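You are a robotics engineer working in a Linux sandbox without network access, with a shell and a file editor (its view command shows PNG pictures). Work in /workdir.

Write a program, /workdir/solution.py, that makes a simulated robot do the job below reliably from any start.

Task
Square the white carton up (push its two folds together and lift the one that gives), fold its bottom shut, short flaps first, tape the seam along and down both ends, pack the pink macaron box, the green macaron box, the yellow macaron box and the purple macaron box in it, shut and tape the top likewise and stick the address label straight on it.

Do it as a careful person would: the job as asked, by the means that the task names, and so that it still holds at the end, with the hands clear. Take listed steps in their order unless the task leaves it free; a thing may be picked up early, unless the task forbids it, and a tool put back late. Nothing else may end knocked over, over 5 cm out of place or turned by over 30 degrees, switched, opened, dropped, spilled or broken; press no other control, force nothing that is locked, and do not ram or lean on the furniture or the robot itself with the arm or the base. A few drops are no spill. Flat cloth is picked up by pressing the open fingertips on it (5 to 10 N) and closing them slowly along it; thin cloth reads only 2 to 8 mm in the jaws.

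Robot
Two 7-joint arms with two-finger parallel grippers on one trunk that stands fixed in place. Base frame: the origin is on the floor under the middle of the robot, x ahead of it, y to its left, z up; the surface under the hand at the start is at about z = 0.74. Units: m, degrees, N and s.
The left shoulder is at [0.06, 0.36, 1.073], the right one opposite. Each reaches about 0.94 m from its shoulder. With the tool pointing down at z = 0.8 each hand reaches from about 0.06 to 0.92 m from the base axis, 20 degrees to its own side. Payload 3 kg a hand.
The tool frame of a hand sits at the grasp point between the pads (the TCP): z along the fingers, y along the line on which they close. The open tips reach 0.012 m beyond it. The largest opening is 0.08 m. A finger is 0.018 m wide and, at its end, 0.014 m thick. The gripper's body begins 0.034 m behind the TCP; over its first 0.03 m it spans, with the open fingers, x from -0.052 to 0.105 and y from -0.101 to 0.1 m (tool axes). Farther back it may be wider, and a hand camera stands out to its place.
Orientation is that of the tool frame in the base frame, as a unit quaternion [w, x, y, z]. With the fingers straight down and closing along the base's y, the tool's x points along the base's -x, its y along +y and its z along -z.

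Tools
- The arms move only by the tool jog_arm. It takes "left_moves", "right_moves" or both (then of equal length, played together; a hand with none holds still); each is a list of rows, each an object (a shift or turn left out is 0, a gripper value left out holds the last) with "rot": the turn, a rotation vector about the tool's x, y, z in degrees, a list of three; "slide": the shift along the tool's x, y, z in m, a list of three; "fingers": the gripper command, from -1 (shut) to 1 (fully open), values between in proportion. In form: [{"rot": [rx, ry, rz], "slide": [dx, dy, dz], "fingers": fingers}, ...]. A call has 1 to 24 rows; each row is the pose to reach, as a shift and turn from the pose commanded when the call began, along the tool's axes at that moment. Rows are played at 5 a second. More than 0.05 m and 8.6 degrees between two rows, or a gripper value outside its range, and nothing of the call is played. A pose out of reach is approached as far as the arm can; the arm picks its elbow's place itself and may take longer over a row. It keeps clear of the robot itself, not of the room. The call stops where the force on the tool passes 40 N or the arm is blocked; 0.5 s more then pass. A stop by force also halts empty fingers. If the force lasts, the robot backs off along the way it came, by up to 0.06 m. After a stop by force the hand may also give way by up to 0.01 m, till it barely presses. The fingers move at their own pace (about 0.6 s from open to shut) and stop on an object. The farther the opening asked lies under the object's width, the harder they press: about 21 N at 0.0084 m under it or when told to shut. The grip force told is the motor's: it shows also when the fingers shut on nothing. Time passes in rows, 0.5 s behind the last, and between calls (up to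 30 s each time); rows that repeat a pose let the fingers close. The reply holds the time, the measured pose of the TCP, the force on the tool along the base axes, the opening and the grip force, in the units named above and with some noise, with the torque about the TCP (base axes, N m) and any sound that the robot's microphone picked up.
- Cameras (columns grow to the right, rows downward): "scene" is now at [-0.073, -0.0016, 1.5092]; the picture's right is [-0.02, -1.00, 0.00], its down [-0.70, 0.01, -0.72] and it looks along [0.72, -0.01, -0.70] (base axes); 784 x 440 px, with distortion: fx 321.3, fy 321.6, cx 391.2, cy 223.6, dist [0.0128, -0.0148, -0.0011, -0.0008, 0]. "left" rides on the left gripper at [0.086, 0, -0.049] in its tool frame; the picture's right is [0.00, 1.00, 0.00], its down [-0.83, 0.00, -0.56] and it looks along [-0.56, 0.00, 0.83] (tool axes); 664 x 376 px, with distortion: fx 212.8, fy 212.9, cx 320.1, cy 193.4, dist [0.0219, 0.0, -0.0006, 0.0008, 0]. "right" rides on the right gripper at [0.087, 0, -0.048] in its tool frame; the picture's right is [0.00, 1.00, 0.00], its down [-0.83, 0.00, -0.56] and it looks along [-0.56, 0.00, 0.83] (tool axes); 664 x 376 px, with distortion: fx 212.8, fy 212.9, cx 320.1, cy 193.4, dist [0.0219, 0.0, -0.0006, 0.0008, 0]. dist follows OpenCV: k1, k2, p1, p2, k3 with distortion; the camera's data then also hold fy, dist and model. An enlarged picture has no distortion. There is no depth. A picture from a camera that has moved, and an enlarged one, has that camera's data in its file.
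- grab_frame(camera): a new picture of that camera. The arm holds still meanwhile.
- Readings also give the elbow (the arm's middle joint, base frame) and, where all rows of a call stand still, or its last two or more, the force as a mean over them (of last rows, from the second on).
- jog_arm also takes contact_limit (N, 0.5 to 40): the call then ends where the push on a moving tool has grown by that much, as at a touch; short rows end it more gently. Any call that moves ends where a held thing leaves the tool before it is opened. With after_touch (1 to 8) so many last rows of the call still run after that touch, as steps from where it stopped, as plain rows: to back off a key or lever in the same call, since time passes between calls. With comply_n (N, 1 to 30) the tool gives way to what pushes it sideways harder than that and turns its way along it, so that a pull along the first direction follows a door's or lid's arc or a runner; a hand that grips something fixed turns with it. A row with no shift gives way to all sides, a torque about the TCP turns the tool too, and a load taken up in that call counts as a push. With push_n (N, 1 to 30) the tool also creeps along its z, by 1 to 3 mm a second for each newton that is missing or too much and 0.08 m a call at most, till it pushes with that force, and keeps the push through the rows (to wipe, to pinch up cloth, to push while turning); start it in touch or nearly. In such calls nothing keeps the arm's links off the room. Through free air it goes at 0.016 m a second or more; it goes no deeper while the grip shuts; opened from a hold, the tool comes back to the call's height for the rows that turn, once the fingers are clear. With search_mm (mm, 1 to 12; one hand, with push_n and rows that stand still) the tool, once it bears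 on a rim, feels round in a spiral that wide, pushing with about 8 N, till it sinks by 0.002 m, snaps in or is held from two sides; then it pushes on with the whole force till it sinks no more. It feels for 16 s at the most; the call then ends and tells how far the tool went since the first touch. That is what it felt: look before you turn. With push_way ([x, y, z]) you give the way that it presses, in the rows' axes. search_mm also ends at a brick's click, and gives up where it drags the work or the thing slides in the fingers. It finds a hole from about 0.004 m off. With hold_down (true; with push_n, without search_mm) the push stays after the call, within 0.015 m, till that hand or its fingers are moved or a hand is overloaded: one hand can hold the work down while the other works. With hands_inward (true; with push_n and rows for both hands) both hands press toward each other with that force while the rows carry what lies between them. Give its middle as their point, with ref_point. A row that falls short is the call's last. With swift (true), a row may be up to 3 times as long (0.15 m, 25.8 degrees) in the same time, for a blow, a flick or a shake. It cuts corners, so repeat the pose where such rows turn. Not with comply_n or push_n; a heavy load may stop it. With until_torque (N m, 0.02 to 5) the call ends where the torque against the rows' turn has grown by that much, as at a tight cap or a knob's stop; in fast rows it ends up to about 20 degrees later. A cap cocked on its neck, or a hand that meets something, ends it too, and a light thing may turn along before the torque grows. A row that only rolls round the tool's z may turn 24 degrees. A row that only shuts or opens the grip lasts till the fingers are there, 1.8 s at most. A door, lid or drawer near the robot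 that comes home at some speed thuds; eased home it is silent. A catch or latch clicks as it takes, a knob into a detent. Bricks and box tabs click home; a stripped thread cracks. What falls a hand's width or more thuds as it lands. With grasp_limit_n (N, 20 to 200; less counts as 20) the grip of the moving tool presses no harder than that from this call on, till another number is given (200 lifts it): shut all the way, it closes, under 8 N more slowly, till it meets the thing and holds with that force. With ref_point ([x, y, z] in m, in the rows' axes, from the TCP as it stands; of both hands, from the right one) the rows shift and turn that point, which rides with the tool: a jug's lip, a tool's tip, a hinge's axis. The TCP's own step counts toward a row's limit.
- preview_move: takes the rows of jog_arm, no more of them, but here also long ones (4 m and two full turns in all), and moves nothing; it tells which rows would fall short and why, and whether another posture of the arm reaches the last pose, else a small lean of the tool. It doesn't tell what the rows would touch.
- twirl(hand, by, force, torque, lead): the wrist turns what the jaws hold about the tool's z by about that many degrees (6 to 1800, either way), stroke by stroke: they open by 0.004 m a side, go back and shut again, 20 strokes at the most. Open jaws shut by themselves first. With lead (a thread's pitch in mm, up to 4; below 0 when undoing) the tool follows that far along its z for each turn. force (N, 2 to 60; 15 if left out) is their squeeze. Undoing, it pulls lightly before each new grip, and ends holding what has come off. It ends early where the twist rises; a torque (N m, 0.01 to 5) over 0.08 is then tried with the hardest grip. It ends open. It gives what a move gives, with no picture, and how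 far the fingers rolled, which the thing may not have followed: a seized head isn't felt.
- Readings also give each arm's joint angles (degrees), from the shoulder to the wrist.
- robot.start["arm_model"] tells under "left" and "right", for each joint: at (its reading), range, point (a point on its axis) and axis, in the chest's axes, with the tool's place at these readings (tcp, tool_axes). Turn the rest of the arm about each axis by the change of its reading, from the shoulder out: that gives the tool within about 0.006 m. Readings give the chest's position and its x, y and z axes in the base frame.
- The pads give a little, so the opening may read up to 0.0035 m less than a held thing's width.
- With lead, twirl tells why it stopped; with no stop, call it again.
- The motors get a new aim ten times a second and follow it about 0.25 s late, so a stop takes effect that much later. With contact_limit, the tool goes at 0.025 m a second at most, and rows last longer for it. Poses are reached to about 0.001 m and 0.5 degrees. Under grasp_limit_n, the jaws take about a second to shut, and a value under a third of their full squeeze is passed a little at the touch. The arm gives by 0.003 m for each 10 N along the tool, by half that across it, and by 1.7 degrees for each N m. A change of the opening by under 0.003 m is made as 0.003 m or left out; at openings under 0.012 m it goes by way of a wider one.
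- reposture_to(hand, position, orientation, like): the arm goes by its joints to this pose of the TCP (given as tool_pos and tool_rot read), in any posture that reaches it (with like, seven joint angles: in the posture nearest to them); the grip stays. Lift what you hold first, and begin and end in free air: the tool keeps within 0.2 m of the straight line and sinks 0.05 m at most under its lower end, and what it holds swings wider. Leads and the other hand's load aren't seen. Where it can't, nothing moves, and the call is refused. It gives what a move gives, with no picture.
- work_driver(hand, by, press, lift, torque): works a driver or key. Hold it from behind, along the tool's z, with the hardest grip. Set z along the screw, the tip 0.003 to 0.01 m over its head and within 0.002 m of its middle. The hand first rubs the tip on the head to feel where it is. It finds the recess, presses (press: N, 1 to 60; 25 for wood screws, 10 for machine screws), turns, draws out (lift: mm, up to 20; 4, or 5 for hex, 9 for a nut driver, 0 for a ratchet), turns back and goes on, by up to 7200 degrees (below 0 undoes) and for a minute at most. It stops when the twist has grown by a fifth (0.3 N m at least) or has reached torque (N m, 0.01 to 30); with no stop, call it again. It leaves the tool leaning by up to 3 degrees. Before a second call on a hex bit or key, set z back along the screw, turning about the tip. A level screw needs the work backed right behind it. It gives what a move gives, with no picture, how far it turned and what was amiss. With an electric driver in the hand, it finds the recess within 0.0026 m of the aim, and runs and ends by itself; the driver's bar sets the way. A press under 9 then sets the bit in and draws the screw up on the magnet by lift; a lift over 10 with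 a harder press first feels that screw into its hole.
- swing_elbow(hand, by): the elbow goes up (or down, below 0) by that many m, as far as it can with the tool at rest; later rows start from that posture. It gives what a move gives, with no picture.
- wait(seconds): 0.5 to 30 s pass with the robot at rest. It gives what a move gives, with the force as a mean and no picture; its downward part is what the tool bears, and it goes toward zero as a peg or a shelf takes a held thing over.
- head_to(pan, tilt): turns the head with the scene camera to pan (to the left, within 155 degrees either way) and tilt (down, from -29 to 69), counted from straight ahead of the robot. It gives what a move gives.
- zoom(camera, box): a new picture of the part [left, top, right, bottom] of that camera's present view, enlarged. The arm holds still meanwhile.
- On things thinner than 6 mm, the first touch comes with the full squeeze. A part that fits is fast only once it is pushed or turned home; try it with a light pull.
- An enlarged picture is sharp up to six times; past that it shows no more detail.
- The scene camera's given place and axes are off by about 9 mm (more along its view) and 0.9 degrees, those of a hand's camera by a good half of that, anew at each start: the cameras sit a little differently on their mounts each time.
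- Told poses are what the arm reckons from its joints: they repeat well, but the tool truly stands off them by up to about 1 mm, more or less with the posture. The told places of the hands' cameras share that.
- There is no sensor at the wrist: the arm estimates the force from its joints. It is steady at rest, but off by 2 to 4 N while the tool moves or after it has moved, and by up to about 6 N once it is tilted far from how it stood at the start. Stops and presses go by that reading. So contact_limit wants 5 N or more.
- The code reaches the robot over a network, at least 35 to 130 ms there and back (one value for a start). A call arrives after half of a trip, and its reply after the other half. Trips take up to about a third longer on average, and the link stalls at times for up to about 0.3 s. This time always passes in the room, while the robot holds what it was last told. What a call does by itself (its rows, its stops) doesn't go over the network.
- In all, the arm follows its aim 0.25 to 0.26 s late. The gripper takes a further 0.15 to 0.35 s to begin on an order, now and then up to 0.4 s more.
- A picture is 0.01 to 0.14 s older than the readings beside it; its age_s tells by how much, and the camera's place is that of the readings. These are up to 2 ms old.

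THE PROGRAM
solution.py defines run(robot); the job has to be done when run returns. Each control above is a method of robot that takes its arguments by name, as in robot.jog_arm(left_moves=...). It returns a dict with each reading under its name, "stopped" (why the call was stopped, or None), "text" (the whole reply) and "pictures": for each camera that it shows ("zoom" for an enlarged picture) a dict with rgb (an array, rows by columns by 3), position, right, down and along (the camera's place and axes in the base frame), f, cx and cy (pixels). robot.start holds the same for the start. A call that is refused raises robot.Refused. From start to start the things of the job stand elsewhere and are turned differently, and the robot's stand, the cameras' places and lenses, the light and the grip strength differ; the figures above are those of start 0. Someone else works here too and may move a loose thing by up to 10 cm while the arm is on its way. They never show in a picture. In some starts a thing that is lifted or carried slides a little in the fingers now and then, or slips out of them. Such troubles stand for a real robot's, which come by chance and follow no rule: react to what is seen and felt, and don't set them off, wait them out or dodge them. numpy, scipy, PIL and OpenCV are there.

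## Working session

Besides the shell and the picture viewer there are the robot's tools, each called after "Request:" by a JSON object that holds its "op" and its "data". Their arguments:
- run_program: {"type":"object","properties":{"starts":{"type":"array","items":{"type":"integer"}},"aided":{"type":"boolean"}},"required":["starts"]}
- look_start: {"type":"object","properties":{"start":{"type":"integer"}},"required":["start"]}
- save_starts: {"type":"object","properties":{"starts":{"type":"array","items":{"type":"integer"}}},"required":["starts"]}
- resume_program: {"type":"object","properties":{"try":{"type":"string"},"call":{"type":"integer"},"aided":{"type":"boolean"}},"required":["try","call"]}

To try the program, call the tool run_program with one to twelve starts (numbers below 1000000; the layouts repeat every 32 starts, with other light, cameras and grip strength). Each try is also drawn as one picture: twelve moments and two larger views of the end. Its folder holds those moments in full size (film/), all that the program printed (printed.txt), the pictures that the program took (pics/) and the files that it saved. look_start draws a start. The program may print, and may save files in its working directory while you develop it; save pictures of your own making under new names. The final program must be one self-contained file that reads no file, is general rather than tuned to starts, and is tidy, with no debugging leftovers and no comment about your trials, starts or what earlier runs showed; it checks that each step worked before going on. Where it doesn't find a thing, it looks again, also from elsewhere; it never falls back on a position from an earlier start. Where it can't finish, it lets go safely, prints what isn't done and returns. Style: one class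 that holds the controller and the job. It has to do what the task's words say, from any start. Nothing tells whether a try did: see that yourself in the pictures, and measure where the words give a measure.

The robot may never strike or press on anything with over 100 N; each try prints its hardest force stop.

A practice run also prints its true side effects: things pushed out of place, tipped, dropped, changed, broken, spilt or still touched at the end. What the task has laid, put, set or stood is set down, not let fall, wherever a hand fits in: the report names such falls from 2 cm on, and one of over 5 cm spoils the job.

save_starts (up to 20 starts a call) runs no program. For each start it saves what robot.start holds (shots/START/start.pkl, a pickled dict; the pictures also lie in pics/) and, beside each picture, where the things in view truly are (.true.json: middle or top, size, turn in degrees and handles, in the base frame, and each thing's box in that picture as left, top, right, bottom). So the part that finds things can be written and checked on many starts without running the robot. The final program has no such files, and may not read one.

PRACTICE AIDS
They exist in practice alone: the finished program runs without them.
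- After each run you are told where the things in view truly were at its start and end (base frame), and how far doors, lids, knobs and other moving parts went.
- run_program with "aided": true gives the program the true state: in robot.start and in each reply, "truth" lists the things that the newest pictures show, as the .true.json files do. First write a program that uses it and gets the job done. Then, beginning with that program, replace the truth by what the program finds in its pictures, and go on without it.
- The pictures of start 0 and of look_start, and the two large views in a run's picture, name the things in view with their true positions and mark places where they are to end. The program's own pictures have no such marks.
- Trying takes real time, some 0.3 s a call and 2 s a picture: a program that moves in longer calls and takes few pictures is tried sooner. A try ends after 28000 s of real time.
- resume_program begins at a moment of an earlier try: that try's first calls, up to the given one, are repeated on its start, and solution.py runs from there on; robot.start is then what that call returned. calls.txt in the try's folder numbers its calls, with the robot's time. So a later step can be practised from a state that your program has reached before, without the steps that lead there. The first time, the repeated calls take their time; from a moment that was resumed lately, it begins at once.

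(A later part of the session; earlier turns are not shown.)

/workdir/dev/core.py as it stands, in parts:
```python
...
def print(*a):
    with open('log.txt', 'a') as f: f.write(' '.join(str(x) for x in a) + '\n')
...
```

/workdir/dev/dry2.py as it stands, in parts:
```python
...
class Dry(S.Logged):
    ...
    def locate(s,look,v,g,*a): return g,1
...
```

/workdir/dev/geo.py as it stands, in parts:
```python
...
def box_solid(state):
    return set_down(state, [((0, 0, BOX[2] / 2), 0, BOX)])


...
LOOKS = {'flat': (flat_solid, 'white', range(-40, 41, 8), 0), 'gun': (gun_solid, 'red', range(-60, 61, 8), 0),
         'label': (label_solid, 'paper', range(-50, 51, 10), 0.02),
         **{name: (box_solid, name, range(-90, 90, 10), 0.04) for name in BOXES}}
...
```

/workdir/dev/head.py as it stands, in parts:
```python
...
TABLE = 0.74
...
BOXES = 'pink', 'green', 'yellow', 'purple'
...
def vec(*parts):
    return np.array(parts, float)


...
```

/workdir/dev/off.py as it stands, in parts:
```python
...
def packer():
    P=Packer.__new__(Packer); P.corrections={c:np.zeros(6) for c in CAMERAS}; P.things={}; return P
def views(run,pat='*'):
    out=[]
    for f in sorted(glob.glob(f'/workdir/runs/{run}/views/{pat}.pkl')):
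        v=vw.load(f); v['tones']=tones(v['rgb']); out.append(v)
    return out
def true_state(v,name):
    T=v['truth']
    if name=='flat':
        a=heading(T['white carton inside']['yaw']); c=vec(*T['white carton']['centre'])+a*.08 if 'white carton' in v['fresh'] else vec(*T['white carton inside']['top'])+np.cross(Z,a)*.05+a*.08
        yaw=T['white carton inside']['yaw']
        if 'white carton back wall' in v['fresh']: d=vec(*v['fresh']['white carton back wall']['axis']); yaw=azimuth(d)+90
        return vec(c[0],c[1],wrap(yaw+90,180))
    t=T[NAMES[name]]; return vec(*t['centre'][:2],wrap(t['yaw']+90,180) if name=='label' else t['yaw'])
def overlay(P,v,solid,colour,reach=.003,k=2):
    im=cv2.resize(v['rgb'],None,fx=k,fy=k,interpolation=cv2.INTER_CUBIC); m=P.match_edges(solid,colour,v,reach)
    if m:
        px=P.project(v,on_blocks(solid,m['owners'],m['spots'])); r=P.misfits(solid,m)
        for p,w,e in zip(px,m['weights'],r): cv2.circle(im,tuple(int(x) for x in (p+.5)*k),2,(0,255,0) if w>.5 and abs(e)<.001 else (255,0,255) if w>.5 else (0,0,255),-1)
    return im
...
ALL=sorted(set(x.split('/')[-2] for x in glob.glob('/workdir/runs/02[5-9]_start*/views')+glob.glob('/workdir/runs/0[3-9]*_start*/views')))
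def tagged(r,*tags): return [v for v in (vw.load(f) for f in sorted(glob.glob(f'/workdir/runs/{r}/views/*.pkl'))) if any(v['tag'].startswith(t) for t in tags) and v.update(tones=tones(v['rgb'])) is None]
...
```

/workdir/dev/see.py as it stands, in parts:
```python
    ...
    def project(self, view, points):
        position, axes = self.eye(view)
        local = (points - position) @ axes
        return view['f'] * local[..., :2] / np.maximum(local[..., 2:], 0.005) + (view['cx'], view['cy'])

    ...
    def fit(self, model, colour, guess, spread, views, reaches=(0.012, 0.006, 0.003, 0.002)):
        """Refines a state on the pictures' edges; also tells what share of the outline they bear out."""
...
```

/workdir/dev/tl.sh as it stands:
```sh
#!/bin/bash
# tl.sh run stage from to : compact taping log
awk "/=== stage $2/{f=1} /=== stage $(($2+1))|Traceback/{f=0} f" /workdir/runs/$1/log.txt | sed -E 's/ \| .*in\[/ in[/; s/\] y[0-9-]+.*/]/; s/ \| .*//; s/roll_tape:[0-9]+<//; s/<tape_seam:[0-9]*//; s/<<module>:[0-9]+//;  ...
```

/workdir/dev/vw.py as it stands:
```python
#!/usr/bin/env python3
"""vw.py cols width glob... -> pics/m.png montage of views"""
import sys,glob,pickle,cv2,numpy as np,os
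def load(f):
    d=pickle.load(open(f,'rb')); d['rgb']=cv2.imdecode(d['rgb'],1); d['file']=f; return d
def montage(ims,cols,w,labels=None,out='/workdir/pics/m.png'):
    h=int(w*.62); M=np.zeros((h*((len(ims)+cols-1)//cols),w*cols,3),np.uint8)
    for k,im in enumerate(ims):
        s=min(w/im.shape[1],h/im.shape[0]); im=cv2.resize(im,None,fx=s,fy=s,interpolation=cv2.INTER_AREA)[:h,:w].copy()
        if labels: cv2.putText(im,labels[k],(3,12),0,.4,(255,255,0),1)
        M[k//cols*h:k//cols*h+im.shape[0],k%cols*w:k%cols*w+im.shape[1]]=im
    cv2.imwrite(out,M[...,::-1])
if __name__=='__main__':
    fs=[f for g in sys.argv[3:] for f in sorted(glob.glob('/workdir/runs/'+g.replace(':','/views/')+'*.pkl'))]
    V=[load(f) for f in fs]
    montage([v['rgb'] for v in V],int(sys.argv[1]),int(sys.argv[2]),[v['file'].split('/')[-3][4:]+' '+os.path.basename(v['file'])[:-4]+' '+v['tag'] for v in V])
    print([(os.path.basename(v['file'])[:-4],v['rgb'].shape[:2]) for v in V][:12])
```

```bash
cd /workdir/runs; awk '/^#68 /{f=1} /^#69 /{f=0} f' 036_start14/full.txt | cut -c1-400; grep -h "carry_from_within:880" -A14 036_start{0,11,34,39,42}/full.txt | grep -E "joint|^#" | head -24; grep -h -m1 "  carton" 036_start*/log.txt
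```

```text
#68 reach_inside:862<carry_from_within:882
time: 112.7
left_tool_pos: [0.4794, 0.0369, 1.0555]
left_tool_rot: [0.119, 0.216, 0.969, -0.027]
left_contact_force: [-0.5, -1.1, 0.9]
left_torque: [0.07, -0.09, 0.03]
left_opening: 0.07
left_gripper_force: 0.0
left_joint angles: [18.8, -8.5, 19.1, 134.5, -0.4, 40.0, 13.3]
left_elbow: [0.0799, 0.3251, 1.397]
left hand out of reach, approached as far as the arm can: row 1 (row 1: the arm would meet the other arm; short by 0.011 m and 0.0 degrees)
right_tool_pos: [0.5737, -0.0073, 1.0444]
right_tool_rot: [-0.026, 0.969, -0.216, -0.117]
right_contact_force: [0.3, 2.1, 2.0]
right_torque: [-0.16, 0.1, 0.24]
right_opening: 0.07
right_gripper_force: 0.0
right_joint angles: [8.9, 20.4, 25.7, 96.4, 3.2, 72.2, -122.3]
right_elbow: [0.232, -0.2971, 1.3432]
left joints allow a turn about the tool's z of: [40.0, -110.0]
right joints allow a turn about the tool's z of: [0.0, -90.0]
chest position: [-0.0004, 0.0, 1.0728]
chest axes: [[1.0, 0.0, 0.0002], [0.0, 1.0, -0.0001], [-0.0002, 0.0001, 1.0]]
head pan, tilt: [0.0, 47.1]
#60 carry_from_within:880<fold_bottom:927
left_joint angles: [11.7, -14.0, 20.9, 133.7, 6.2, 59.5, 4.2]
#202 carry_from_within:880<spread_top:1114
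left_joint angles: [14.5, 14.3, 5.5, 112.8, -1.9, 52.9, -78.7]
#69 carry_from_within:880<fold_bottom:927
left_joint angles: [22.5, -5.8, 21.0, 125.7, 2.3, 59.7, 16.7]
#191 carry_from_within:880<spread_top:1114
left_joint angles: [10.4, 10.3, 9.5, 118.5, -2.4, 51.4, -82.4]
#59 carry_from_within:880<fold_bottom:927
left_joint angles: [20.9, -23.5, 18.1, 142.6, 8.4, 60.3, 8.0]
#77 carry_from_within:880<fold_bottom:927
left_joint angles: [20.7, -7.7, 21.5, 127.6, 2.8, 59.6, 16.3]
#80 carry_from_within:880<fold_bottom:927
left_joint angles: [24.8, -20.6, 5.2, 141.0, 2.1, 59.6, 3.0]
#214 carry_from_within:880<spread_top:1114
left_joint angles: [15.1, 8.2, 5.2, 121.1, -0.8, 50.9, -80.7]
  carton True 0.66 [ 0 -1  0 -1 -2] moved [20 -7] 9 err [1 0] 0.3
  carton True 0.66 [ 0 -2  0 -3 -2] moved [19 -6] 9 err [-1  0] -0.3
  carton True 0.56 [ 0 -2  0  0 -2] moved [19 -5] 9 err [0 2] -0.4
  carton True 0.59 [ 1 -2  0 -1 -1] moved [18 -8] 9 err [0 0] -0.3
  carton True 0.63 [ 0 -2  0 -2 -2] moved [19 -8] 9 err [ 0 -1] 0.2
  carton True 0.61 [ 1 -2  0 -4 -2] moved [18 -6] 8 err [-2  0] -0.7
```

```bash
cd /workdir/dev; ls ../runs/036_start45/views | tr '\n' ' '; cat > t29.py <<'E'
from off import *
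V=[v for v in views('036_start45') if v['tag']=='scan']
P=packer(); P.corrections=V[0]['corrections']
t=true_state(V[-1],'yellow'); print(t)
ims=[]
for k in range(0,len(V),4):
    G=[V[k+1],V[k+3]]
    for lane in (.16,.48):
        st,sh=P.locate(LOOKS['yellow'],G,vec(.68,-lane,0),(.25,.17)); print(k,lane,'%.2f'%sh,np.round((st-t)*[1000,1000,1]))
    for v in G:
        print('   ',v['camera'],P.fit(box_solid,'yellow',t,vec(.02,.02,10),[v],(.003,.002)))
        im=overlay(P,v,box_solid(t),'yellow',k=3); p=(P.project(v,vec(*t[:2],TABLE+.02))*3).astype(int)
        ims.append(im[max(0,p[1]-155):p[1]+155,max(0,p[0]-250):p[0]+250])
vw.montage(ims,3,500)
E
python3 t29.py
```

```text
005_scene.pkl 006_scene.pkl 007_left.pkl 008_right.pkl 010_left.pkl 011_right.pkl 013_left.pkl 014_right.pkl 016_left.pkl 017_right.pkl 019_scene.pkl 020_scene.pkl 021_scene.pkl 022_scene.pkl 023_scene.pkl 025_left.pkl 026_right.pkl 028_scene.pkl 029_scene.pkl 031_left.pkl 032_right.pkl 034_scene.pkl 035_scene.pkl 037_left.pkl 038_right.pkl [  0.83  -0.44 -38.  ]
0 0.16 0.03 [-43. 164.  31.]
0 0.48 0.29 [ 2. -2. -0.]
    scene (array([  0.84,  -0.44, -38.29]), np.float32(0.40941513))
    right (array([  0.84,  -0.44, -38.62]), np.float32(0.15480162))
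4 0.16 0.04 [-42. 164.  30.]
4 0.48 0.53 [ 1. -0. -0.]
    scene (array([  0.84,  -0.44, -38.51]), np.float32(0.41131926))
    right (array([  0.84,  -0.44, -38.38]), np.float32(0.69491524))
8 0.16 0.02 [-44. 163.  31.]
8 0.48 0.49 [ 1. -1. -0.]
    scene (array([  0.84,  -0.44, -38.26]), np.float32(0.41093493))
    right (array([  0.84,  -0.44, -37.67]), np.float32(0.6268683))
```

View /workdir/pics/m.png

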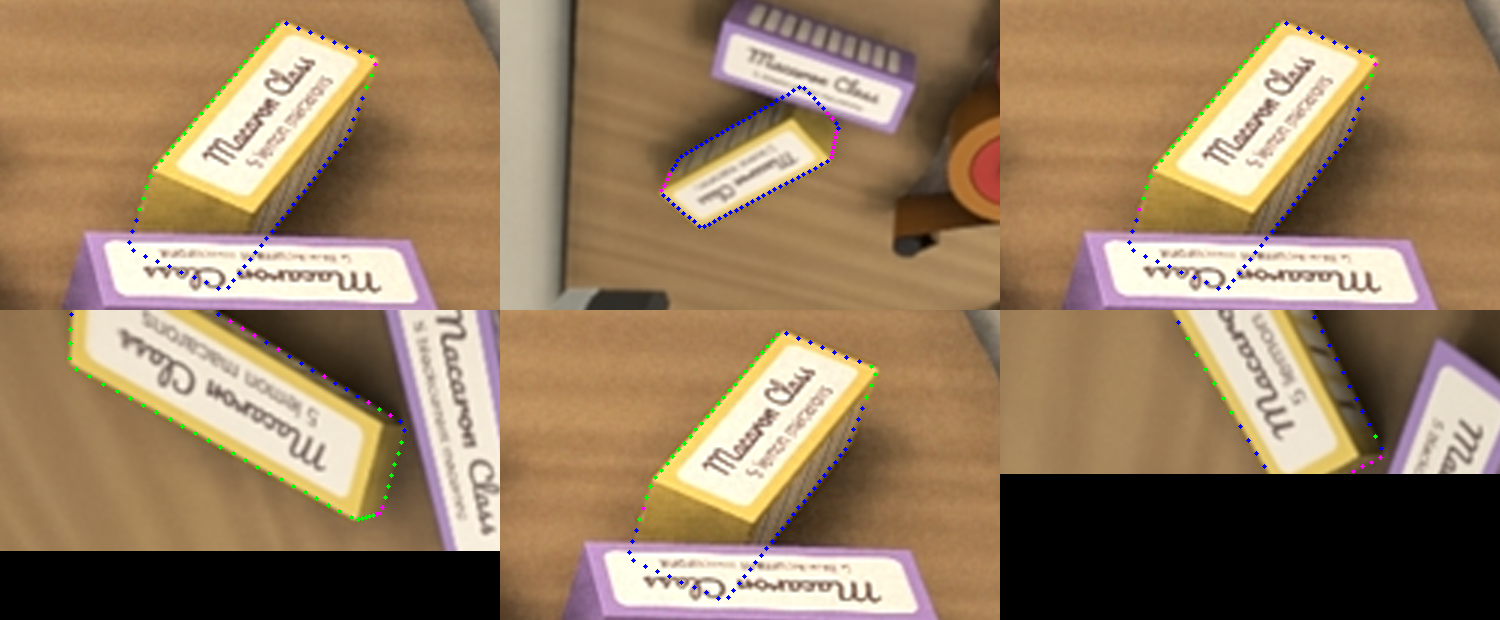

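```bash
cd /workdir/dev; cat > t30.py <<'E'
from off import *
import sys
R=[r for r in ALL if r[:3] in ('033','036','029')]
R=R[int(sys.argv[1])::2]
for r in R:
    V=[v for v in tagged(r,'scan') if v['stage']=='0' and np.any(v['corrections']['left'])][:4]
    if len(V)<4 or V[2]['camera']!='left': continue
    P=packer(); P.corrections=V[0]['corrections']; out=[]
    for name in ('gun','label',*BOXES):
        try: t=true_state(V[-1],name)
        except KeyError: continue
        good,bad=[0],[0]
        for side,G in ((1,[V[0],V[2]]),(-1,[V[1],V[3]])):
            for lane in (.16,.48):
                st,sh=P.locate(LOOKS[name],G,vec(.68,lane*side,0),(.25,.17))
                (good if np.linalg.norm((st-t)[:2])<.012 else bad).append(sh)
        out.append('%s %.2f/%.2f'%(name,max(good),max(bad)))
    print(r,' '.join(out),flush=True)
E
python3 t30.py 0 > /tmp/a0 & python3 t30.py 1 > /tmp/a1; wait; cat /tmp/a0 /tmp/a1
```

```text
029_start0 gun 0.78/0.08 label 0.76/0.35 pink 0.79/0.11 green 0.83/0.07 yellow 0.69/0.03 purple 0.72/0.16
029_start13 gun 0.78/0.13 label 0.98/0.27 pink 0.85/0.13 green 0.91/0.28 yellow 0.30/0.03 purple 0.75/0.31
029_start2 gun 0.80/0.10 label 0.79/0.26 pink 0.99/0.13 green 0.82/0.13 yellow 0.81/0.07 purple 0.70/0.11
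033_start0 gun 0.72/0.08 label 0.75/0.35 pink 0.80/0.10 green 0.79/0.08 yellow 0.63/0.03 purple 0.71/0.17
033_start13 gun 0.75/0.12 label 0.95/0.29 pink 0.84/0.11 green 0.91/0.11 yellow 0.29/0.03 purple 0.73/0.30
033_start2 gun 0.82/0.10 label 0.78/0.26 pink 1.00/0.10 green 0.83/0.11 yellow 0.80/0.07 purple 0.68/0.11
036_start0 gun 0.76/0.07 label 0.75/0.35 pink 0.76/0.13 green 0.82/0.08 yellow 0.64/0.02 purple 0.69/0.14
036_start14 gun 0.81/0.04 label 0.70/0.33 pink 0.86/0.03 green 0.70/0.22 yellow 0.93/0.04 purple 0.93/0.00
036_start39 gun 0.75/0.09 label 0.72/0.34 pink 0.80/0.13 green 0.66/0.27 yellow 0.86/0.03 purple 0.76/0.00
036_start45 gun 0.93/0.14 label 1.00/0.28 pink 0.58/0.11 green 0.85/0.15 yellow 0.29/0.04 purple 0.77/0.33
029_start10 gun 0.73/0.06 label 0.81/0.26 pink 0.87/0.40 green 0.81/0.08 yellow 0.63/0.17 purple 0.61/0.05
029_start15 gun 0.86/0.10 label 0.72/0.41 pink 0.85/0.10 green 0.71/0.11 yellow 0.40/0.14 purple 0.76/0.03
029_start5 gun 0.81/0.08 label 0.93/0.26 pink 0.77/0.02 green 0.60/0.19 yellow 0.54/0.10 purple 0.90/0.16
033_start10 gun 0.73/0.08 label 0.76/0.25 pink 0.86/0.41 green 0.81/0.06 yellow 0.59/0.17 purple 0.57/0.04
033_start15 gun 0.88/0.12 label 0.71/0.42 pink 0.85/0.10 green 0.70/0.12 yellow 0.42/0.15 purple 0.82/0.05
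033_start7 gun 0.79/0.29 label 0.90/0.33 pink 0.81/0.15 green 0.76/0.30 yellow 0.93/0.04 purple 0.60/0.00
036_start11 gun 0.87/0.08 label 0.79/0.31 pink 0.60/0.18 green 0.58/0.12 yellow 0.68/0.08 purple 0.80/0.00
036_start34 gun 0.81/0.08 label 0.77/0.35 pink 0.88/0.10 green 0.84/0.03 yellow 0.88/0.03 purple 0.77/0.12
036_start42 gun 0.82/0.06 label 0.75/0.25 pink 0.76/0.29 green 0.67/0.08 yellow 0.46/0.10 purple 0.61/0.07
```

```bash
cd /workdir/runs; awk '/=== stage 4/{f=1} f' 036_start11/log.txt | sed -E 's/ \| .*//' | cut -c1-200 | sed -n 18,62p; grep "scan gun" 036_start11/log.txt
```

```text
  sight pink ['left'] True 1.00 moved [1 0] err [0 0] -0
#210 t396 take_box:1186<carry_box:1198 L[584 213 812] F[-1 1 -1] o66
#211 t398 take_box:1187<carry_box:1198 L[585 212 799] F[1 1 0] o66 STOP stopped in row 1 (left hand): the force on the tool changed by as much as was asked; the commanded pose now li
#212 t398 take_box:1192<carry_box:1198 L[585 212 799] F[1 1 0] o66
#213 t402 park:351<take_box:1193 L[540 281 1129] F[-1 -1 -1] o80
  carton True 0.67 [  2 -55 -56 -45 -46] moved [0 0] 0 err [-1  0] 0.1
  share pink 0.000
  sight pink ['scene'] True 0.87 moved [2 1] err [2 1] -0
#218 t409 take_box:1182<carry_box:1198 L[584 214 882] F[0 0 0] o66
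  sight pink ['left'] True 1.00 moved [-2 -1] err [0 0] -0
#220 t411 take_box:1186<carry_box:1198 L[582 212 813] F[-1 1 -1] o66
#221 t413 take_box:1187<carry_box:1198 L[583 213 799] F[0 1 2] o66 STOP stopped in row 1 (left hand): the force on the tool changed by as much as was asked; the commanded pose now li
#222 t414 take_box:1192<carry_box:1198 L[583 213 799] F[0 1 3] o66
#223 t418 park:351<take_box:1193 L[538 283 1128] F[-1 0 -2] o80
  carton True 0.65 [  3 -55 -56 -45 -46] moved [1 0] 0 err [0 0] 0.2
  share pink 0.000
  sight pink ['scene'] True 0.89 moved [2 1] err [2 1] -0
#228 t425 take_box:1182<carry_box:1198 L[584 214 881] F[-1 -1 -2] o66
  sight pink ['left'] True 1.00 moved [-2 -1] err [0 0] -0
#230 t427 take_box:1186<carry_box:1198 L[583 211 812] F[0 -1 -1] o66
#231 t428 take_box:1187<carry_box:1198 L[583 212 799] F[0 2 0] o66 STOP stopped in row 1 (left hand): the force on the tool changed by as much as was asked; the commanded pose now li
#232 t429 take_box:1192<carry_box:1198 L[582 211 800] F[1 0 0] o66
#233 t433 park:351<take_box:1193 L[541 280 1130] F[2 1 -2] o80
  carton True 0.64 [  3 -55 -56 -45 -46] moved [0 0] 0 err [0 0] 0.2
  share pink 0.000
  sight pink ['scene'] True 0.88 moved [2 1] err [2 1] -0
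#238 t440 take_box:1182<carry_box:1198 L[585 213 882] F[0 0 2] o66
  sight pink ['left'] True 1.00 moved [-2 -1] err [0 0] -0
#240 t441 take_box:1186<carry_box:1198 L[582 213 813] F[-1 -1 -1] o66
#241 t443 take_box:1187<carry_box:1198 L[582 212 799] F[0 -2 1] o66 STOP stopped in row 1 (left hand): the force on the tool changed by as much as was asked; the commanded pose now li
#242 t444 take_box:1192<carry_box:1198 L[582 212 799] F[0 -2 1] o66
#243 t448 park:351<take_box:1193 L[540 280 1129] F[0 0 -2] o80
  carton True 0.66 [  3 -55 -56 -45 -46] moved [0 0] 0 err [-1  0] 0.1
  share pink 0.000
  sight pink ['scene'] True 0.87 moved [2 1] err [2 1] -0
#248 t454 take_box:1182<carry_box:1198 L[584 214 883] F[0 0 0] o66
  sight pink ['left'] True 1.00 moved [-2 -1] err [0 0] -0
#250 t456 take_box:1186<carry_box:1198 L[583 212 813] F[-1 0 -1] o66
#251 t457 take_box:1187<carry_box:1198 L[583 212 799] F[0 1 -2] o66 STOP stopped in row 1 (left hand): the force on the tool changed by as much as was asked; the commanded pose now li
#252 t458 take_box:1192<carry_box:1198 L[583 212 799] F[0 1 -2] o66
#253 t462 park:351<take_box:1193 L[542 282 1129] F[-1 0 0] o80
  carton True 0.64 [  3 -55 -57 -45 -46] moved [1 0] 0 err [0 0] 0.1
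  share pink 0.000
  sight pink ['scene'] True 0.86 moved [2 1] err [2 1] -0
#258 t469 take_box:1182<carry_box:1198 L[585 214 883] F[-1 0 -1] o66
  scan gun [ 0.66  -0.352] 2 err [-4 -1] -0 | label [0.757 0.25 ] -0 err [2 0] -0 | pink [0.574 0.212] 1 err [-1  0] -0 | green [0.63  0.317] 36 err [0 0] -0 | yellow [ 0.589 -0.571] 11 err [-3 -1] -1 | purple [ 0.774 -0.513] 4 err [-2 -2] -1 edge 0.4460000000000001 0.9000000000000001 -0.6899999999999998
```

```bash
cd /workdir/dev; ./tl.sh 036_start34 2 1 200 | awk 'NR<22 || NR%1==0' | cut -c1-135 | tail -75
```

```text
#112 take_hold<take_gun R[621 -275 773] F[0 1 1] in[512  35 926]
  held [0.5 0.8] 0.79
#114 bring_gun R[621 -275 808] F[0 0 -5] T[0.2 0.4 0. ] gun[-4 0 -1] t1 in[512  35 926]
#115 bring_gun R[621 -276 998] F[-1 1 -5] T[-0.1 0.1 0.1] gun[-4 0 -1] t1 in[512  35 926]
#116 bring_gun R[661 -158 1166] F[0 3 -3] T[0.3 0. -0.5] gun[-4 1 -2] t88 in[512  35 926]
#117 bring_gun R[722 -12 1155] F[0 2 -3] T[-0.1 -0.1 -0.4] gun[-4 1 -1] t90 in[512  35 926]
  held [1.7 0.6] 0.72
#119 tape_seam R[817 -33 965] F[0 2 -2] T[0. -0.1 -0.4] gun[-3 0 -1] t90 in[512  35 926]
  held [ 2.3 -2.3] 0.72
#121 feel_for_carton R[815 -34 964] F[0 3 -3] T[0.1 -0. -0.4] gun[-4 1 0] t92 in[512  35 926]
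#122 feel_for_carton R[814 -34 964] F[0 3 -3] T[0.1 -0.1 -0.3] gun[-3 1 -1] t92 in[512  35 926]
#123 feel_for_carton R[812 -34 964] F[1 3 -3] T[0.2 -0.1 -0.4] gun[-4 1 0] t92 in[512  35 926]
#124 feel_for_carton R[811 -33 965] F[0 3 -3] T[0.3 -0.2 -0.3] gun[-3 0 0] t92 in[512  35 926]
#125 feel_for_carton R[810 -34 965] F[0 2 -3] T[0. -0.1 -0.4] gun[-4 1 -1] t92 in[512  35 926]
#126 feel_for_carton R[809 -33 965] F[0 2 -3] T[0.1 -0.2 -0.5] gun[-4 1 -1] t92 in[512  35 926]
#127 feel_for_carton R[807 -33 964] F[0 2 -3] T[0.2 -0.2 -0.3] gun[-3 1 0] t92 in[512  35 926]
#128 feel_for_carton R[806 -32 965] F[0 2 -3] T[0.1 -0.2 -0.4] gun[-4 1 0] t92 in[512  35 926]
#129 feel_for_carton R[804 -32 964] F[0 3 -3] T[-0. -0.2 -0.5] gun[-4 1 0] t92 in[512  35 926]
#130 feel_for_carton R[803 -33 965] F[0 3 -3] T[-0. -0. -0.6] gun[-3 1 -1] t92 in[512  35 926]
#131 feel_for_carton R[801 -31 964] F[1 3 -2] T[0.2 -0.1 -0.4] gun[-4 1 -1] t92 in[512  35 926]
#132 feel_for_carton R[799 -32 964] F[1 3 -2] T[0.2 -0.1 -0.3] gun[-4 1 0] t92 in[512  35 926]
#133 feel_for_carton R[799 -32 965] F[2 3 -2] T[-0.1 -0.1 -0.2] gun[-4 0 -1] t92 in[512  35 926]
#134 feel_for_carton R[798 -31 964] F[3 2 -1] T[0.1 -0.3 -0.3] gun[-4 1 -1] t92 in[512  35 926]
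#135 feel_for_carton R[798 -32 965] F[5 2 -1] T[-0. -0.4 -0.5] gun[-4 2 -1] t92  rip in[512  35 926]
#136 feel_for_carton R[797 -32 966] F[6 1 -2] T[0. -0.7 -0.4] gun[-4 1 -1] t92 in[512  35 926]
#137 tape_stretch R[796 -32 1010] F[4 1 -5] T[-0. -0.7 -0.6] gun[-4 1 0] t92  rip in[512  36 926]
#138 round_corner R[724 -15 1113] F[1 3 -2] T[0.1 0.1 -0.4] gun[-4 1 -1] t93 in[512  36 926]
#139 round_corner R[682 -6 1129] F[1 3 -3] T[0.3 0.1 -0.2] gun[-4 1 -1] t93 in[512  36 926]
  held [-0.6  3.8] 0.73
#141 feel_for_carton R[670 -3 1131] F[0 3 -3] T[0.1 0. -0.5] gun[-4 1 -1] t90 in[512  36 926]
#142 feel_for_carton R[670 -3 1129] F[0 2 -2] T[0.1 0.2 -0.2] gun[-4 1 -2] t90 in[512  36 926]
#143 feel_for_carton R[670 -2 1128] F[0 3 -2] T[0.1 0.1 -0.2] gun[-4 1 -2] t90 in[512  36 926]
#144 feel_for_carton R[670 -3 1126] F[0 3 -2] T[0.2 0. -0.2] gun[-3 1 -1] t90 in[512  36 926]
#145 feel_for_carton R[670 -2 1125] F[1 3 -2] T[0. -0.1 -0.3] gun[-4 2 -2] t90 in[512  36 926]
#146 feel_for_carton R[671 -2 1123] F[1 2 -2] T[0. -0.3 -0.3] gun[-4 1 -1] t90 in[512  36 926]
#147 feel_for_carton R[671 -3 1122] F[1 2 -2] T[0.1 -0.3 -0.2] gun[-4 1 -1] t90 in[512  36 926]
#148 feel_for_carton R[671 -3 1120] F[2 2 -2] T[0.3 -0.4 -0.1] gun[-3 1 -1] t90 in[512  36 926]
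#149 feel_for_carton R[671 -3 1120] F[2 2 -1] T[0.2 -0.4 -0.2] gun[-4 1 -1] t90 in[512  36 926]
#150 feel_for_carton R[671 -3 1119] F[3 2 2] T[0.2 -0.5 -0.2] gun[-4 1 -2] t91  rip in[512  36 926]
#151 feel_for_carton R[672 -3 1117] F[3 1 1] T[0. -0.6 -0.3] gun[-3 2 -2] t91  rip in[512  36 926]
#152 feel_for_carton R[671 -3 1115] F[4 1 0] T[-0.2 -0.8 -0.3] gun[-4 1 -2] t91 in[512  36 926]
#153 feel_for_carton R[672 -3 1112] F[4 1 -2] T[-0.2 -0.6 -0.4] gun[-4 1 -2] t90 in[512  36 926]
#154 feel_for_carton R[672 -3 1111] F[5 1 -2] T[-0.2 -0.6 -0.2] gun[-4 1 -2] t90 in[512  36 926]
#155 feel_for_carton R[672 -3 1110] F[4 1 -2] T[-0.2 -0.8 -0.3] gun[-4 1 -2] t90 in[512  36 926]
#156 feel_for_carton R[672 -3 1107] F[4 1 -2] T[-0.3 -0.6 -0.3] gun[-4 1 -2] t90 in[512  36 926]
#157 feel_for_carton R[672 -3 1106] F[4 1 -2] T[-0.2 -0.6 -0.5] gun[-4 1 -2] t90 in[512  36 926]
#158 feel_for_carton R[672 -3 1105] F[4 1 -2] T[-0.2 -0.6 -0.3] gun[-3 2 -2] t90 in[512  36 926]
#159 feel_for_carton R[672 -3 1103] F[4 1 -2] T[-0.1 -0.6 -0.4] gun[-3 2 -2] t90 in[512  36 926]
#160 feel_for_carton R[671 -4 1101] F[4 2 -3] T[-0.2 -0.6 -0.3] gun[-3 1 -2] t90 in[512  36 926]
#161 feel_for_carton R[672 -4 1100] F[4 1 -2] T[-0. -0.6 -0.3] gun[-4 2 -2] t90 in[512  36 926]
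ent call last):
  File "solution.py", line 1477, in go
    try: f()
         ~^^
  File "solution.py", line 1065, in tape_seam
    place = self.tape_stretch((end - 0.006, ROLLER_RADIUS + 0.007, 3), (-0.04, 0, -4), (0, -1), 8)
  File "solution.py", line 1023, in tape_stretch
    start = self.feel_for_carton(clear, way, force) + inward * harder
            ~~~~~~~~~~~~~~~~~~~~^^^^^^^^^^^^^^^^^^^
  File "solution.py", line 1012, in feel_for_carton
    self.require(False, 'the roller does not meet the carton')
    ~~~~~~~~~~~~^^^^^^^^^^^^^^^^^^^^^^^^^^^^^^^^^^^^^^^^^^^^^^
  File "solution.py", line 276, in require
    raise RuntimeError(trouble)
RuntimeError: the roller does not meet the carton

#162 let_go R[670 -2 1251] F[0 3 -4] T[0.3 0.1 -0.6] gun[-4 1 -1] t90  snap in[512  36 926]
#163 put_down<let_go R[626 -253 1040] F[-1 1 -5] T[0. 0.1 -0.1] gun[-4 0 -1] t8 in[512  36 926]
#164 put_down<let_go R[623 -274 862] F[0 0 -4] T[-0.1 0. -0. ] gun[-4 1 -1] t1 in[512  36 926]
  held [-0.2  1.4] 0.80
#166 put_down<let_go R[623 -274 788] F[-2 0 -4] T[0.2 0. 0.1] gun[-4 0 -1] t1 in[512  36 926]
#167 put_down<let_go R[623 -274 773] F[-2 0 4] T[0.2 0.2 0.3] gun[-4 0 -1] t0 in[512  36 926]
#168 release<put_down R[623 -274 773] F[-1 0 -1] o50 T[0.1 -0.2 0. ] gun[-4 0 -1] t0 in[512  36 926]
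#169 release<put_down R[635 -274 820] F[-1 1 0] o50 in[512  36 926]
#170 park<let_go L[540 280 1128] F[1 1 -1] o80 R[541 -281 1129] F[-1 0 0] o80 in[512  37 926]
```

```bash
cd /workdir/dev; ./tl.sh 036_start34 2 1 14 | cut -c1-165; cat t20.py; for s in 0 11 34 39 42; do echo $s; grep -E "^  carton|=== stage" ../runs/036_start$s/log.txt | grep -A1 -E "stage (2|6)" | grep carton; done
```

```text
=== stage 2 after call 95 t=181 wall=404
#96 hold_seam L[438 52 1001] F[0 0 -2] o50 in[512  37 926]
#97 hold_seam L[439 51 948] F[0 2 10] o49 in[512  36 926]
  carton True 0.39 [-8 90 90 90 96] moved [ 8 -1] 0 err [10 -1] -0.3
#99 take_gun<bring_gun l[1 0 10] R[625 -275 884] F[-1 0 0] o60 in[512  36 926]
  sight gun ['right'] True 1.00 moved [-2  1] err [-4  0] -0
#101 take_gun<bring_gun l[2 0 9] R[622 -274 818] F[-1 1 -2] o60 in[512  36 926]
#102 take_gun<bring_gun l[2 1 9] R[622 -274 773] F[0 0 0] o60 in[512  36 926]
#103 take_hold<take_gun l[2 1 9] R[622 -274 773] F[0 1 1] in[512  36 926]
  held [0.4 0.4] 0.80
#105 bring_gun R[622 -274 808] F[0 1 -1] o0 T[0.2 -0.2 -0.1] gun[-11 0 34] t0 STOP stopped in row 4 (right hand): the held thing left the tool; the co
#106 park<bring_gun l[2 2 6] R[539 -279 1130] F[0 0 0] o80 in[512  35 926]
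  sight gun ['scene'] True 0.97 moved [ 2 -4] no truth
#108 take_gun<bring_gun R[623 -276 883] F[0 1 0] o60 in[512  35 926]
import re,sys,glob,numpy as np
from scipy.spatial.transform import Rotation as R
exec(open('head.py').read())
def table(run,only=None):
    log={int(l.split()[0][1:]):l for l in open(f'/workdir/runs/{run}/log.txt') if l.startswith('#')}
    try: full=re.split(r'^#(\d+) ',open(f'/workdir/runs/{run}/full.txt').read(),flags=re.M)
    except FileNotFoundError: return
    off=None; out=[]
    for n,t in zip(full[1::2],full[2::2]):
        n=int(n); l=log.get(n,''); w=t.split('\n')[0]
        g=lambda k: np.array(eval(re.search(k+r': (\[.*?\])',t).group(1)))
        m=re.search(r'gun\[([^]]*)\]',l)
        if 'bring_gun' in w and m and off is None: off=np.array([float(x) for x in m.group(1).split()])/1000
        if 'put_down' in w: off=None
        if not re.search('tape_end|round_corner|cut_tape|roll_tape',w): continue
        i=re.search(r'in\[([^]]*)\] y(-?\d+)',l)
        if not i: continue
        c=np.array([float(x) for x in i.group(1).split()])/1000; yaw=wrap(float(i.group(2))+23,180)-23
        rim=RIM_BOTTOM_UP if c[2]>.85 else RIM_UPRIGHT
        q=g('right_tool_rot'); M=R.from_quat([*q[1:],q[0]]).as_matrix(); p=g('right_tool_pos')
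        point,tool=vec(-0.039,HANDLE_MIDDLE[1],.004),leaning(-X,-14)
        r=p+M@(tool.T@(GUN_ROLLER-point)+(off if off is not None else 0))
        a=heading(yaw); b=heading(yaw+90); cen=c*[1,1,0]+b*.0033*(1 if rim>.9 else -1)*0
        wax=M@tool.T@Z
        out.append((n,re.sub(r'roll_tape:\d+<|:\d+','',w),'B' if rim>.9 else 'T',np.round([(r-cen)@a*1000,(r-cen)@b*1000,(r[2]-rim-CARD/2)*1000]).astype(int).tolist(),'yaw%.1f'%np.degrees(np.arcsin(wax@a)),'F%.0f'%(g('right_contact_force')@a),'o%.1f'%(1000*float(re.search(r'right_opening: (\S+)',t).group(1))),' '.join(re.findall(r'heard:(.*)',t))))
    return out
if __name__=='__main__':
  for run in sys.argv[1:]:
    T=table(run) or []; print('==',run); prev=None
    for k,row in enumerate(T):
        if row[1].startswith('tape_end') and abs(row[3][0])>100 and (row[-1] or k==0 or T[k-1][1]!=row[1]): print(*row)
0
  carton False 0.24 [ 0 90 90 77 84] moved [0 0] 0 err [-22 -23] 27.1
  carton True 0.65 [ 3 90 90 90 96] moved [0 0] 0 err [0 1] -0.0
11
  carton True 0.70 [-2 90 90 91 99] moved [0 1] 0 err [1 2] -1.1
34
  carton True 0.39 [-8 90 90 90 96] moved [ 8 -1] 0 err [10 -1] -0.3
39
  carton True 0.56 [ -3  87  90  91 105] moved [-1  2] 0 err [1 1] -0.0
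42
  carton True 0.70 [-2 87 90 90 89] moved [1 2] 0 err [-1  2] -0.8
  carton True 0.73 [ 3 90 90 90 89] moved [0 1] 0 err [-2  1] -0.4
```

```bash
cd /workdir/dev; ./tl.sh 036_start39 2 1 400 | grep -v "^ *held" | awk '/feel_for/{k++; if(k%4 && $0!~/rip/) next} {print}' | cut -c1-135 | head -90
```

```text
=== stage 2 after call 114 t=212 wall=460
#115 hold_seam L[472 29 1001] F[0 1 0] o50 in[548  14 926]
#116 hold_seam L[472 28 949] F[-3 1 11] o49 in[548  14 926]
  carton True 0.56 [ -3  87  90  91 105] moved [-1  2] 0 err [1 1] -0.0
#118 take_gun<bring_gun l[-3 1 10] R[605 -300 884] F[1 3 -1] o60 in[548  14 926]
  sight gun ['right'] True 0.93 moved [-2  2] err [-3  1] -0
#120 take_gun<bring_gun l[-3 1 10] R[603 -298 819] F[1 2 1] o60 in[548  14 926]
#121 take_gun<bring_gun l[-2 1 10] R[604 -297 774] F[0 2 1] o60 in[548  14 926]
#122 take_hold<take_gun l[-2 1 10] R[604 -298 773] F[1 1 0] in[548  14 926]
#124 bring_gun l[-2 1 10] R[603 -298 809] F[0 1 -4] T[-0.2 0.3 -0.1] gun[-3 1 6] t9 in[548  14 926]
#125 bring_gun l[-2 1 10] R[603 -298 999] F[-1 2 -5] T[-0.3 0.3 -0.1] gun[-2 1 16] t22 in[548  14 926]
#126 bring_gun l[-2 1 10] R[688 -177 1170] F[1 0 -9] T[0.7 0.4 0.2] gun[-2 1 15] t110 in[548  14 926]
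#127 bring_gun l[-2 1 12] R[748 -31 1156] F[3 1 -8] T[0.4 0.4 0.4] gun[-2 1 16] t111 in[548  13 926]
#129 tape_seam l[-4 2 13] R[852 -52 946] F[3 0 -9] T[0.6 0. 0.3] gun[-1 2 15] t101 in[548  13 926]
#134 feel_for_carton l[-2 1 12] R[848 -52 946] F[1 0 -8] T[0.4 0.2 0.1] gun[-2 1 16] t101 in[548  13 926]
#138 feel_for_carton l[-2 1 12] R[842 -50 946] F[2 0 -9] T[0.6 0.1 0.2] gun[-1 1 15] t101 in[548  13 926]
#142 feel_for_carton l[-4 2 12] R[837 -50 946] F[6 0 -9] T[0.4 -0. 0. ] gun[-2 2 15] t101 in[548  14 926]
#144 tape_stretch l[-4 2 12] R[835 -49 992] F[6 0 -10] T[0.5 -0.2 -0. ] gun[-2 2 15] t101 in[548  14 926]
#145 tape_stretch l[-4 2 12] R[851 -52 991] F[2 -1 -10] T[0.6 -0. 0.3] gun[-2 2 16] t101 in[548  14 926]
#149 feel_for_carton l[-4 2 12] R[849 -52 945] F[2 1 -10] T[0.7 0.1 0.1] gun[-2 2 15] t101 in[548  14 926]
#153 feel_for_carton l[-4 1 12] R[843 -50 945] F[2 1 -9] T[0.5 -0. 0.1] gun[-2 1 15] t101 in[548  14 926]
#157 feel_for_carton l[-3 2 12] R[837 -49 945] F[2 0 -10] T[0.5 -0.1 0. ] gun[-2 2 16] t101 in[548  14 926]
#161 feel_for_carton l[-6 2 12] R[834 -49 945] F[7 -2 -9] T[0.4 -0.3 -0.2] gun[-2 2 15] t101 in[547  15 926]
#162 tape_stretch l[-6 3 13] R[830 -48 990] F[6 -1 -12] T[0.6 -0.4 -0.1] gun[-1 3 16] t102 in[547  16 926]
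#163 tape_stretch l[-5 2 12] R[851 -52 990] F[3 0 -9] T[0.4 0.2 0.3] gun[-1 2 16] t101 in[547  16 926]
#168 feel_for_carton l[-6 3 13] R[845 -58 945] F[1 1 -9] T[0.6 0.1 -0. ] gun[-2 2 16] t101 in[547  16 926]
#172 feel_for_carton l[-6 2 12] R[839 -57 944] F[2 0 -9] T[0.6 -0. 0.2] gun[-2 2 16] t101 in[547  16 926]
#176 feel_for_carton l[-5 1 12] R[834 -56 944] F[3 0 -11] T[0.8 0. 0.3] gun[-1 2 16] t101 in[547  15 926]
#180 tape_stretch l[-7 2 13] R[829 -56 990] F[5 -2 -10] T[0.3 -0.1 -0.1] gun[-1 2 16] t101 in[547  16 926]
#181 tape_stretch l[-6 2 12] R[849 -59 990] F[2 0 -10] T[0.4 -0. 0.2] gun[-2 2 15] t101 in[547  16 926]
#183 feel_for_carton l[-6 3 13] R[853 -43 944] F[1 1 -10] T[0.6 0.1 0.2] gun[-2 2 16] t101 in[547  16 926]
#187 feel_for_carton l[-6 2 12] R[848 -42 944] F[3 1 -11] T[0.7 0. 0.3] gun[-1 2 16] t101 in[547  16 926]
#191 feel_for_carton l[-6 2 13] R[841 -41 944] F[2 1 -10] T[0.6 0. 0.2] gun[-2 2 16] t101 in[547  16 926]
#195 feel_for_carton l[-5 2 12] R[836 -39 943] F[2 0 -10] T[0.7 0.1 0.2] gun[-1 2 16] t101 in[547  16 926]
#199 tape_stretch l[-6 2 12] R[831 -40 989] F[4 -1 -10] T[0.6 -0.2 -0. ] gun[-1 3 17] t102 in[547  16 926]
#200 tape_stretch l[-6 2 13] R[853 -42 989] F[1 1 -10] T[0.6 0.1 0.2] gun[-2 3 16] t102 in[547  16 926]
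#202 feel_for_carton l[-6 2 12] R[848 -66 943] F[0 2 -8] T[0.4 0.2 0.1] gun[-2 2 16] t102 in[547  16 926]
#206 feel_for_carton l[-6 2 12] R[842 -65 943] F[2 0 -10] T[0.6 -0. 0.2] gun[-1 2 15] t102 in[547  16 926]
#210 feel_for_carton l[-6 2 12] R[836 -64 943] F[4 0 -11] T[0.8 -0.1 0.4] gun[-2 2 16] t102 in[547  16 926]
#214 feel_for_carton l[-6 2 12] R[830 -62 942] F[3 0 -10] T[0.6 0. 0.1] gun[-2 2 16] t102 in[547  16 926]
#217 tape_stretch l[-6 2 12] R[826 -62 988] F[5 -1 -9] T[0.4 -0.2 -0.1] gun[-1 2 17] t102 in[547  17 926]
#218 tape_stretch l[-6 2 12] R[847 -66 988] F[1 0 -9] T[0.4 0.2 0.1] gun[-2 2 16] t102 in[547  17 926]
#221 feel_for_carton l[-6 2 12] R[853 -35 943] F[1 0 -9] T[0.4 0. 0.1] gun[-1 1 15] t101 in[547  16 926]
#225 feel_for_carton l[-6 2 12] R[847 -34 943] F[2 0 -10] T[0.6 0.1 0.2] gun[-2 1 16] t101 in[547  16 926]
#229 feel_for_carton l[-6 2 12] R[841 -32 943] F[2 0 -10] T[0.5 0.1 0.2] gun[-2 2 16] t101 in[547  16 926]
#233 feel_for_carton l[-6 2 12] R[836 -31 942] F[5 1 -9] T[0.5 -0.2 -0.3] gun[-2 1 15] t102 in[547  16 926]
#236 tape_stretch l[-7 3 12] R[830 -31 987] F[5 -2 -11] T[0.6 -0.4 -0.2] gun[-1 2 17] t102 in[546  18 926]
#237 tape_stretch l[-7 3 13] R[854 -34 988] F[1 0 -10] T[0.5 0.1 0.2] gun[-1 2 16] t102 in[546  18 926]
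t):
  File "solution.py", line 1477, in go
    try: f()
         ~^^
  File "solution.py", line 1063, in tape_seam
    self.tape_wall(1, -TAIL, -0.004, far_tilt)
    ~~~~~~~~~~~~~~^^^^^^^^^^^^^^^^^^^^^^^^^^^^
  File "solution.py", line 1031, in tape_wall
    return self.tape_stretch((clear, start, tilt), (0, finish - start, 0), (-side, 0), 5.5)
           ~~~~~~~~~~~~~~~~~^^^^^^^^^^^^^^^^^^^^^^^^^^^^^^^^^^^^^^^^^^^^^^^^^^^^^^^^^^^^^^^
  File "solution.py", line 1027, in tape_stretch
    self.require(False, 'the tape does not take')
    ~~~~~~~~~~~~^^^^^^^^^^^^^^^^^^^^^^^^^^^^^^^^^
  File "solution.py", line 276, in require
    raise RuntimeError(trouble)
RuntimeError: the tape does not take

#238 let_go l[-6 2 13] R[854 -35 1138] F[2 0 -9] T[0.5 0.1 0.2] gun[-2 2 17] t102 in[546  18 926]
#239 put_down<let_go l[-5 2 12] R[671 -224 1052] F[0 2 -5] T[-0. 0.5 0.2] gun[-3 0 17] t56 in[546  18 926]
#240 put_down<let_go l[-5 2 12] R[603 -296 859] F[1 0 -3] T[-0.2 0.3 0. ] gun[-2 0 17] t25 in[546  18 926]
#242 put_down<let_go l[-5 2 12] R[602 -295 787] F[0 1 -3] T[-0.2 -0. 0. ] gun[-2 0 3] t4 in[546  18 926]
#243 put_down<let_go l[-1 2 8] R[602 -295 774] F[-1 -1 -2] T[-0. -0. 0.1] gun[-3 0 0] t0 STOP stopped in row 1 (right hand): the force 
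#244 release<put_down l[-2 2 8] R[602 -295 774] F[-1 -1 0] o50 T[0. -0.1 0.1] gun[-3 0 1] t0 in[546  17 926]
#245 release<put_down l[-2 2 8] R[593 -294 822] F[1 0 -2] o50 in[546  17 926]
#246 park<let_go L[540 281 1128] F[0 0 0] o80 R[540 -281 1130] F[0 -2 0] o80 in[546  17 926]
#247 park<let_go reposture_to R[541 -280 1130] F[-2 -1 -1] o80 in[546  17 926]
```

```bash
cd /workdir/dev; ./tl.sh 036_start39 2 1 400 | grep "^ *held" | tr '\n' ' '; grep -E "take_hold|bring_gun" ../runs/036_start39/log.txt | sed -E 's/ \| .*//' | cut -c1-170; for s in 0 11 14 34 39 42; do echo -n "$s: "; grep -h "bring_gun" ../runs/036_start$s/log.txt | grep -oE "g[0-9]+ gun\[[^]]*\] t[0-9]+" | tr '\n' ' '; echo; done; ./vw.py 3 520 036_start39:123 036_start39:128 036_start39:130 036_start34:098 036_start0:09*_right 036_start34:113
```

```text
  held [1.6 1.3] 0.86   held [-2.8 14.2] 0.18   held [ 0.7 16.1] 0.13   held [-0.5 14.8] 0.10   held [-4.3 13.5] 0.11   held [ 0.2 17.1] 0.08   held [-5.2 11.1] 0.06   held [-4.4 14.7] 0.12   held [ 2.5 25.6] 0.44 #118 t225 take_gun:947<bring_gun:962 l F[-3 1 10] R[605 -300 884] F[1 3 -1] o60
#120 t226 take_gun:950<bring_gun:962 l F[-3 1 10] R[603 -298 819] F[1 2 1] o60
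#121 t228 take_gun:951<bring_gun:962 l F[-2 1 10] R[604 -297 774] F[0 2 1] o60
#122 t229 take_hold:626<take_gun:951 l F[-2 1 10] R[604 -298 773] F[1 1 0] o22
#124 t231 bring_gun:965<tape_seam:1061 l F[-2 1 10] R[603 -298 809] F[0 1 -4] o22 T[-0.2 0.3 -0.1] g23 gun[-3 1 6] t9
#125 t234 bring_gun:966<tape_seam:1061 l F[-2 1 10] R[603 -298 999] F[-1 2 -5] o22 T[-0.3 0.3 -0.1] g23 gun[-2 1 16] t22
#126 t240 bring_gun:967<tape_seam:1061 l F[-2 1 10] R[688 -177 1170] F[1 0 -9] o22 T[0.7 0.4 0.2] g23 gun[-2 1 15] t110
#127 t243 bring_gun:967<tape_seam:1061 l F[-2 1 12] R[748 -31 1156] F[3 1 -8] o22 T[0.4 0.4 0.4] g23 gun[-2 1 16] t111
0: g21 gun[-2 1 -1] t1 g22 gun[-2 2 -1] t1 g20 gun[-2 1 0] t88 g21 gun[-3 0 -1] t91 g21 gun[-3 1 5] t7 g21 gun[-4 1 4] t7 g21 gun[-4 1 4] t94 g21 gun[-4 1 3] t97 
11: g37 gun[-6 1 -1] t1 g37 gun[-6 1 0] t1 g38 gun[-5 1 -1] t88 g37 gun[-5 2 0] t90 
14: 
34: g28 gun[-11 0 34] t0 g36 gun[-4 0 -1] t1 g37 gun[-4 0 -1] t1 g37 gun[-4 1 -2] t88 g37 gun[-4 1 -1] t90 
39: g23 gun[-3 1 6] t9 g23 gun[-2 1 16] t22 g23 gun[-2 1 15] t110 g23 gun[-2 1 16] t111 
42: g24 gun[-5 1 -1] t0 g24 gun[-5 0 -1] t0 g24 gun[-5 1 -1] t88 g24 gun[-4 1 -1] t91 g24 gun[-6 0 -2] t1 g24 gun[-7 1 -2] t1 g24 gun[-6 1 -1] t88 g24 gun[-6 1 -1] t90 
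[('123_right', (377, 664)), ('128_right', (377, 664)), ('130_right', (377, 664)), ('098_right', (377, 664)), ('097_right', (377, 664)), ('113_right', (377, 664))]
```

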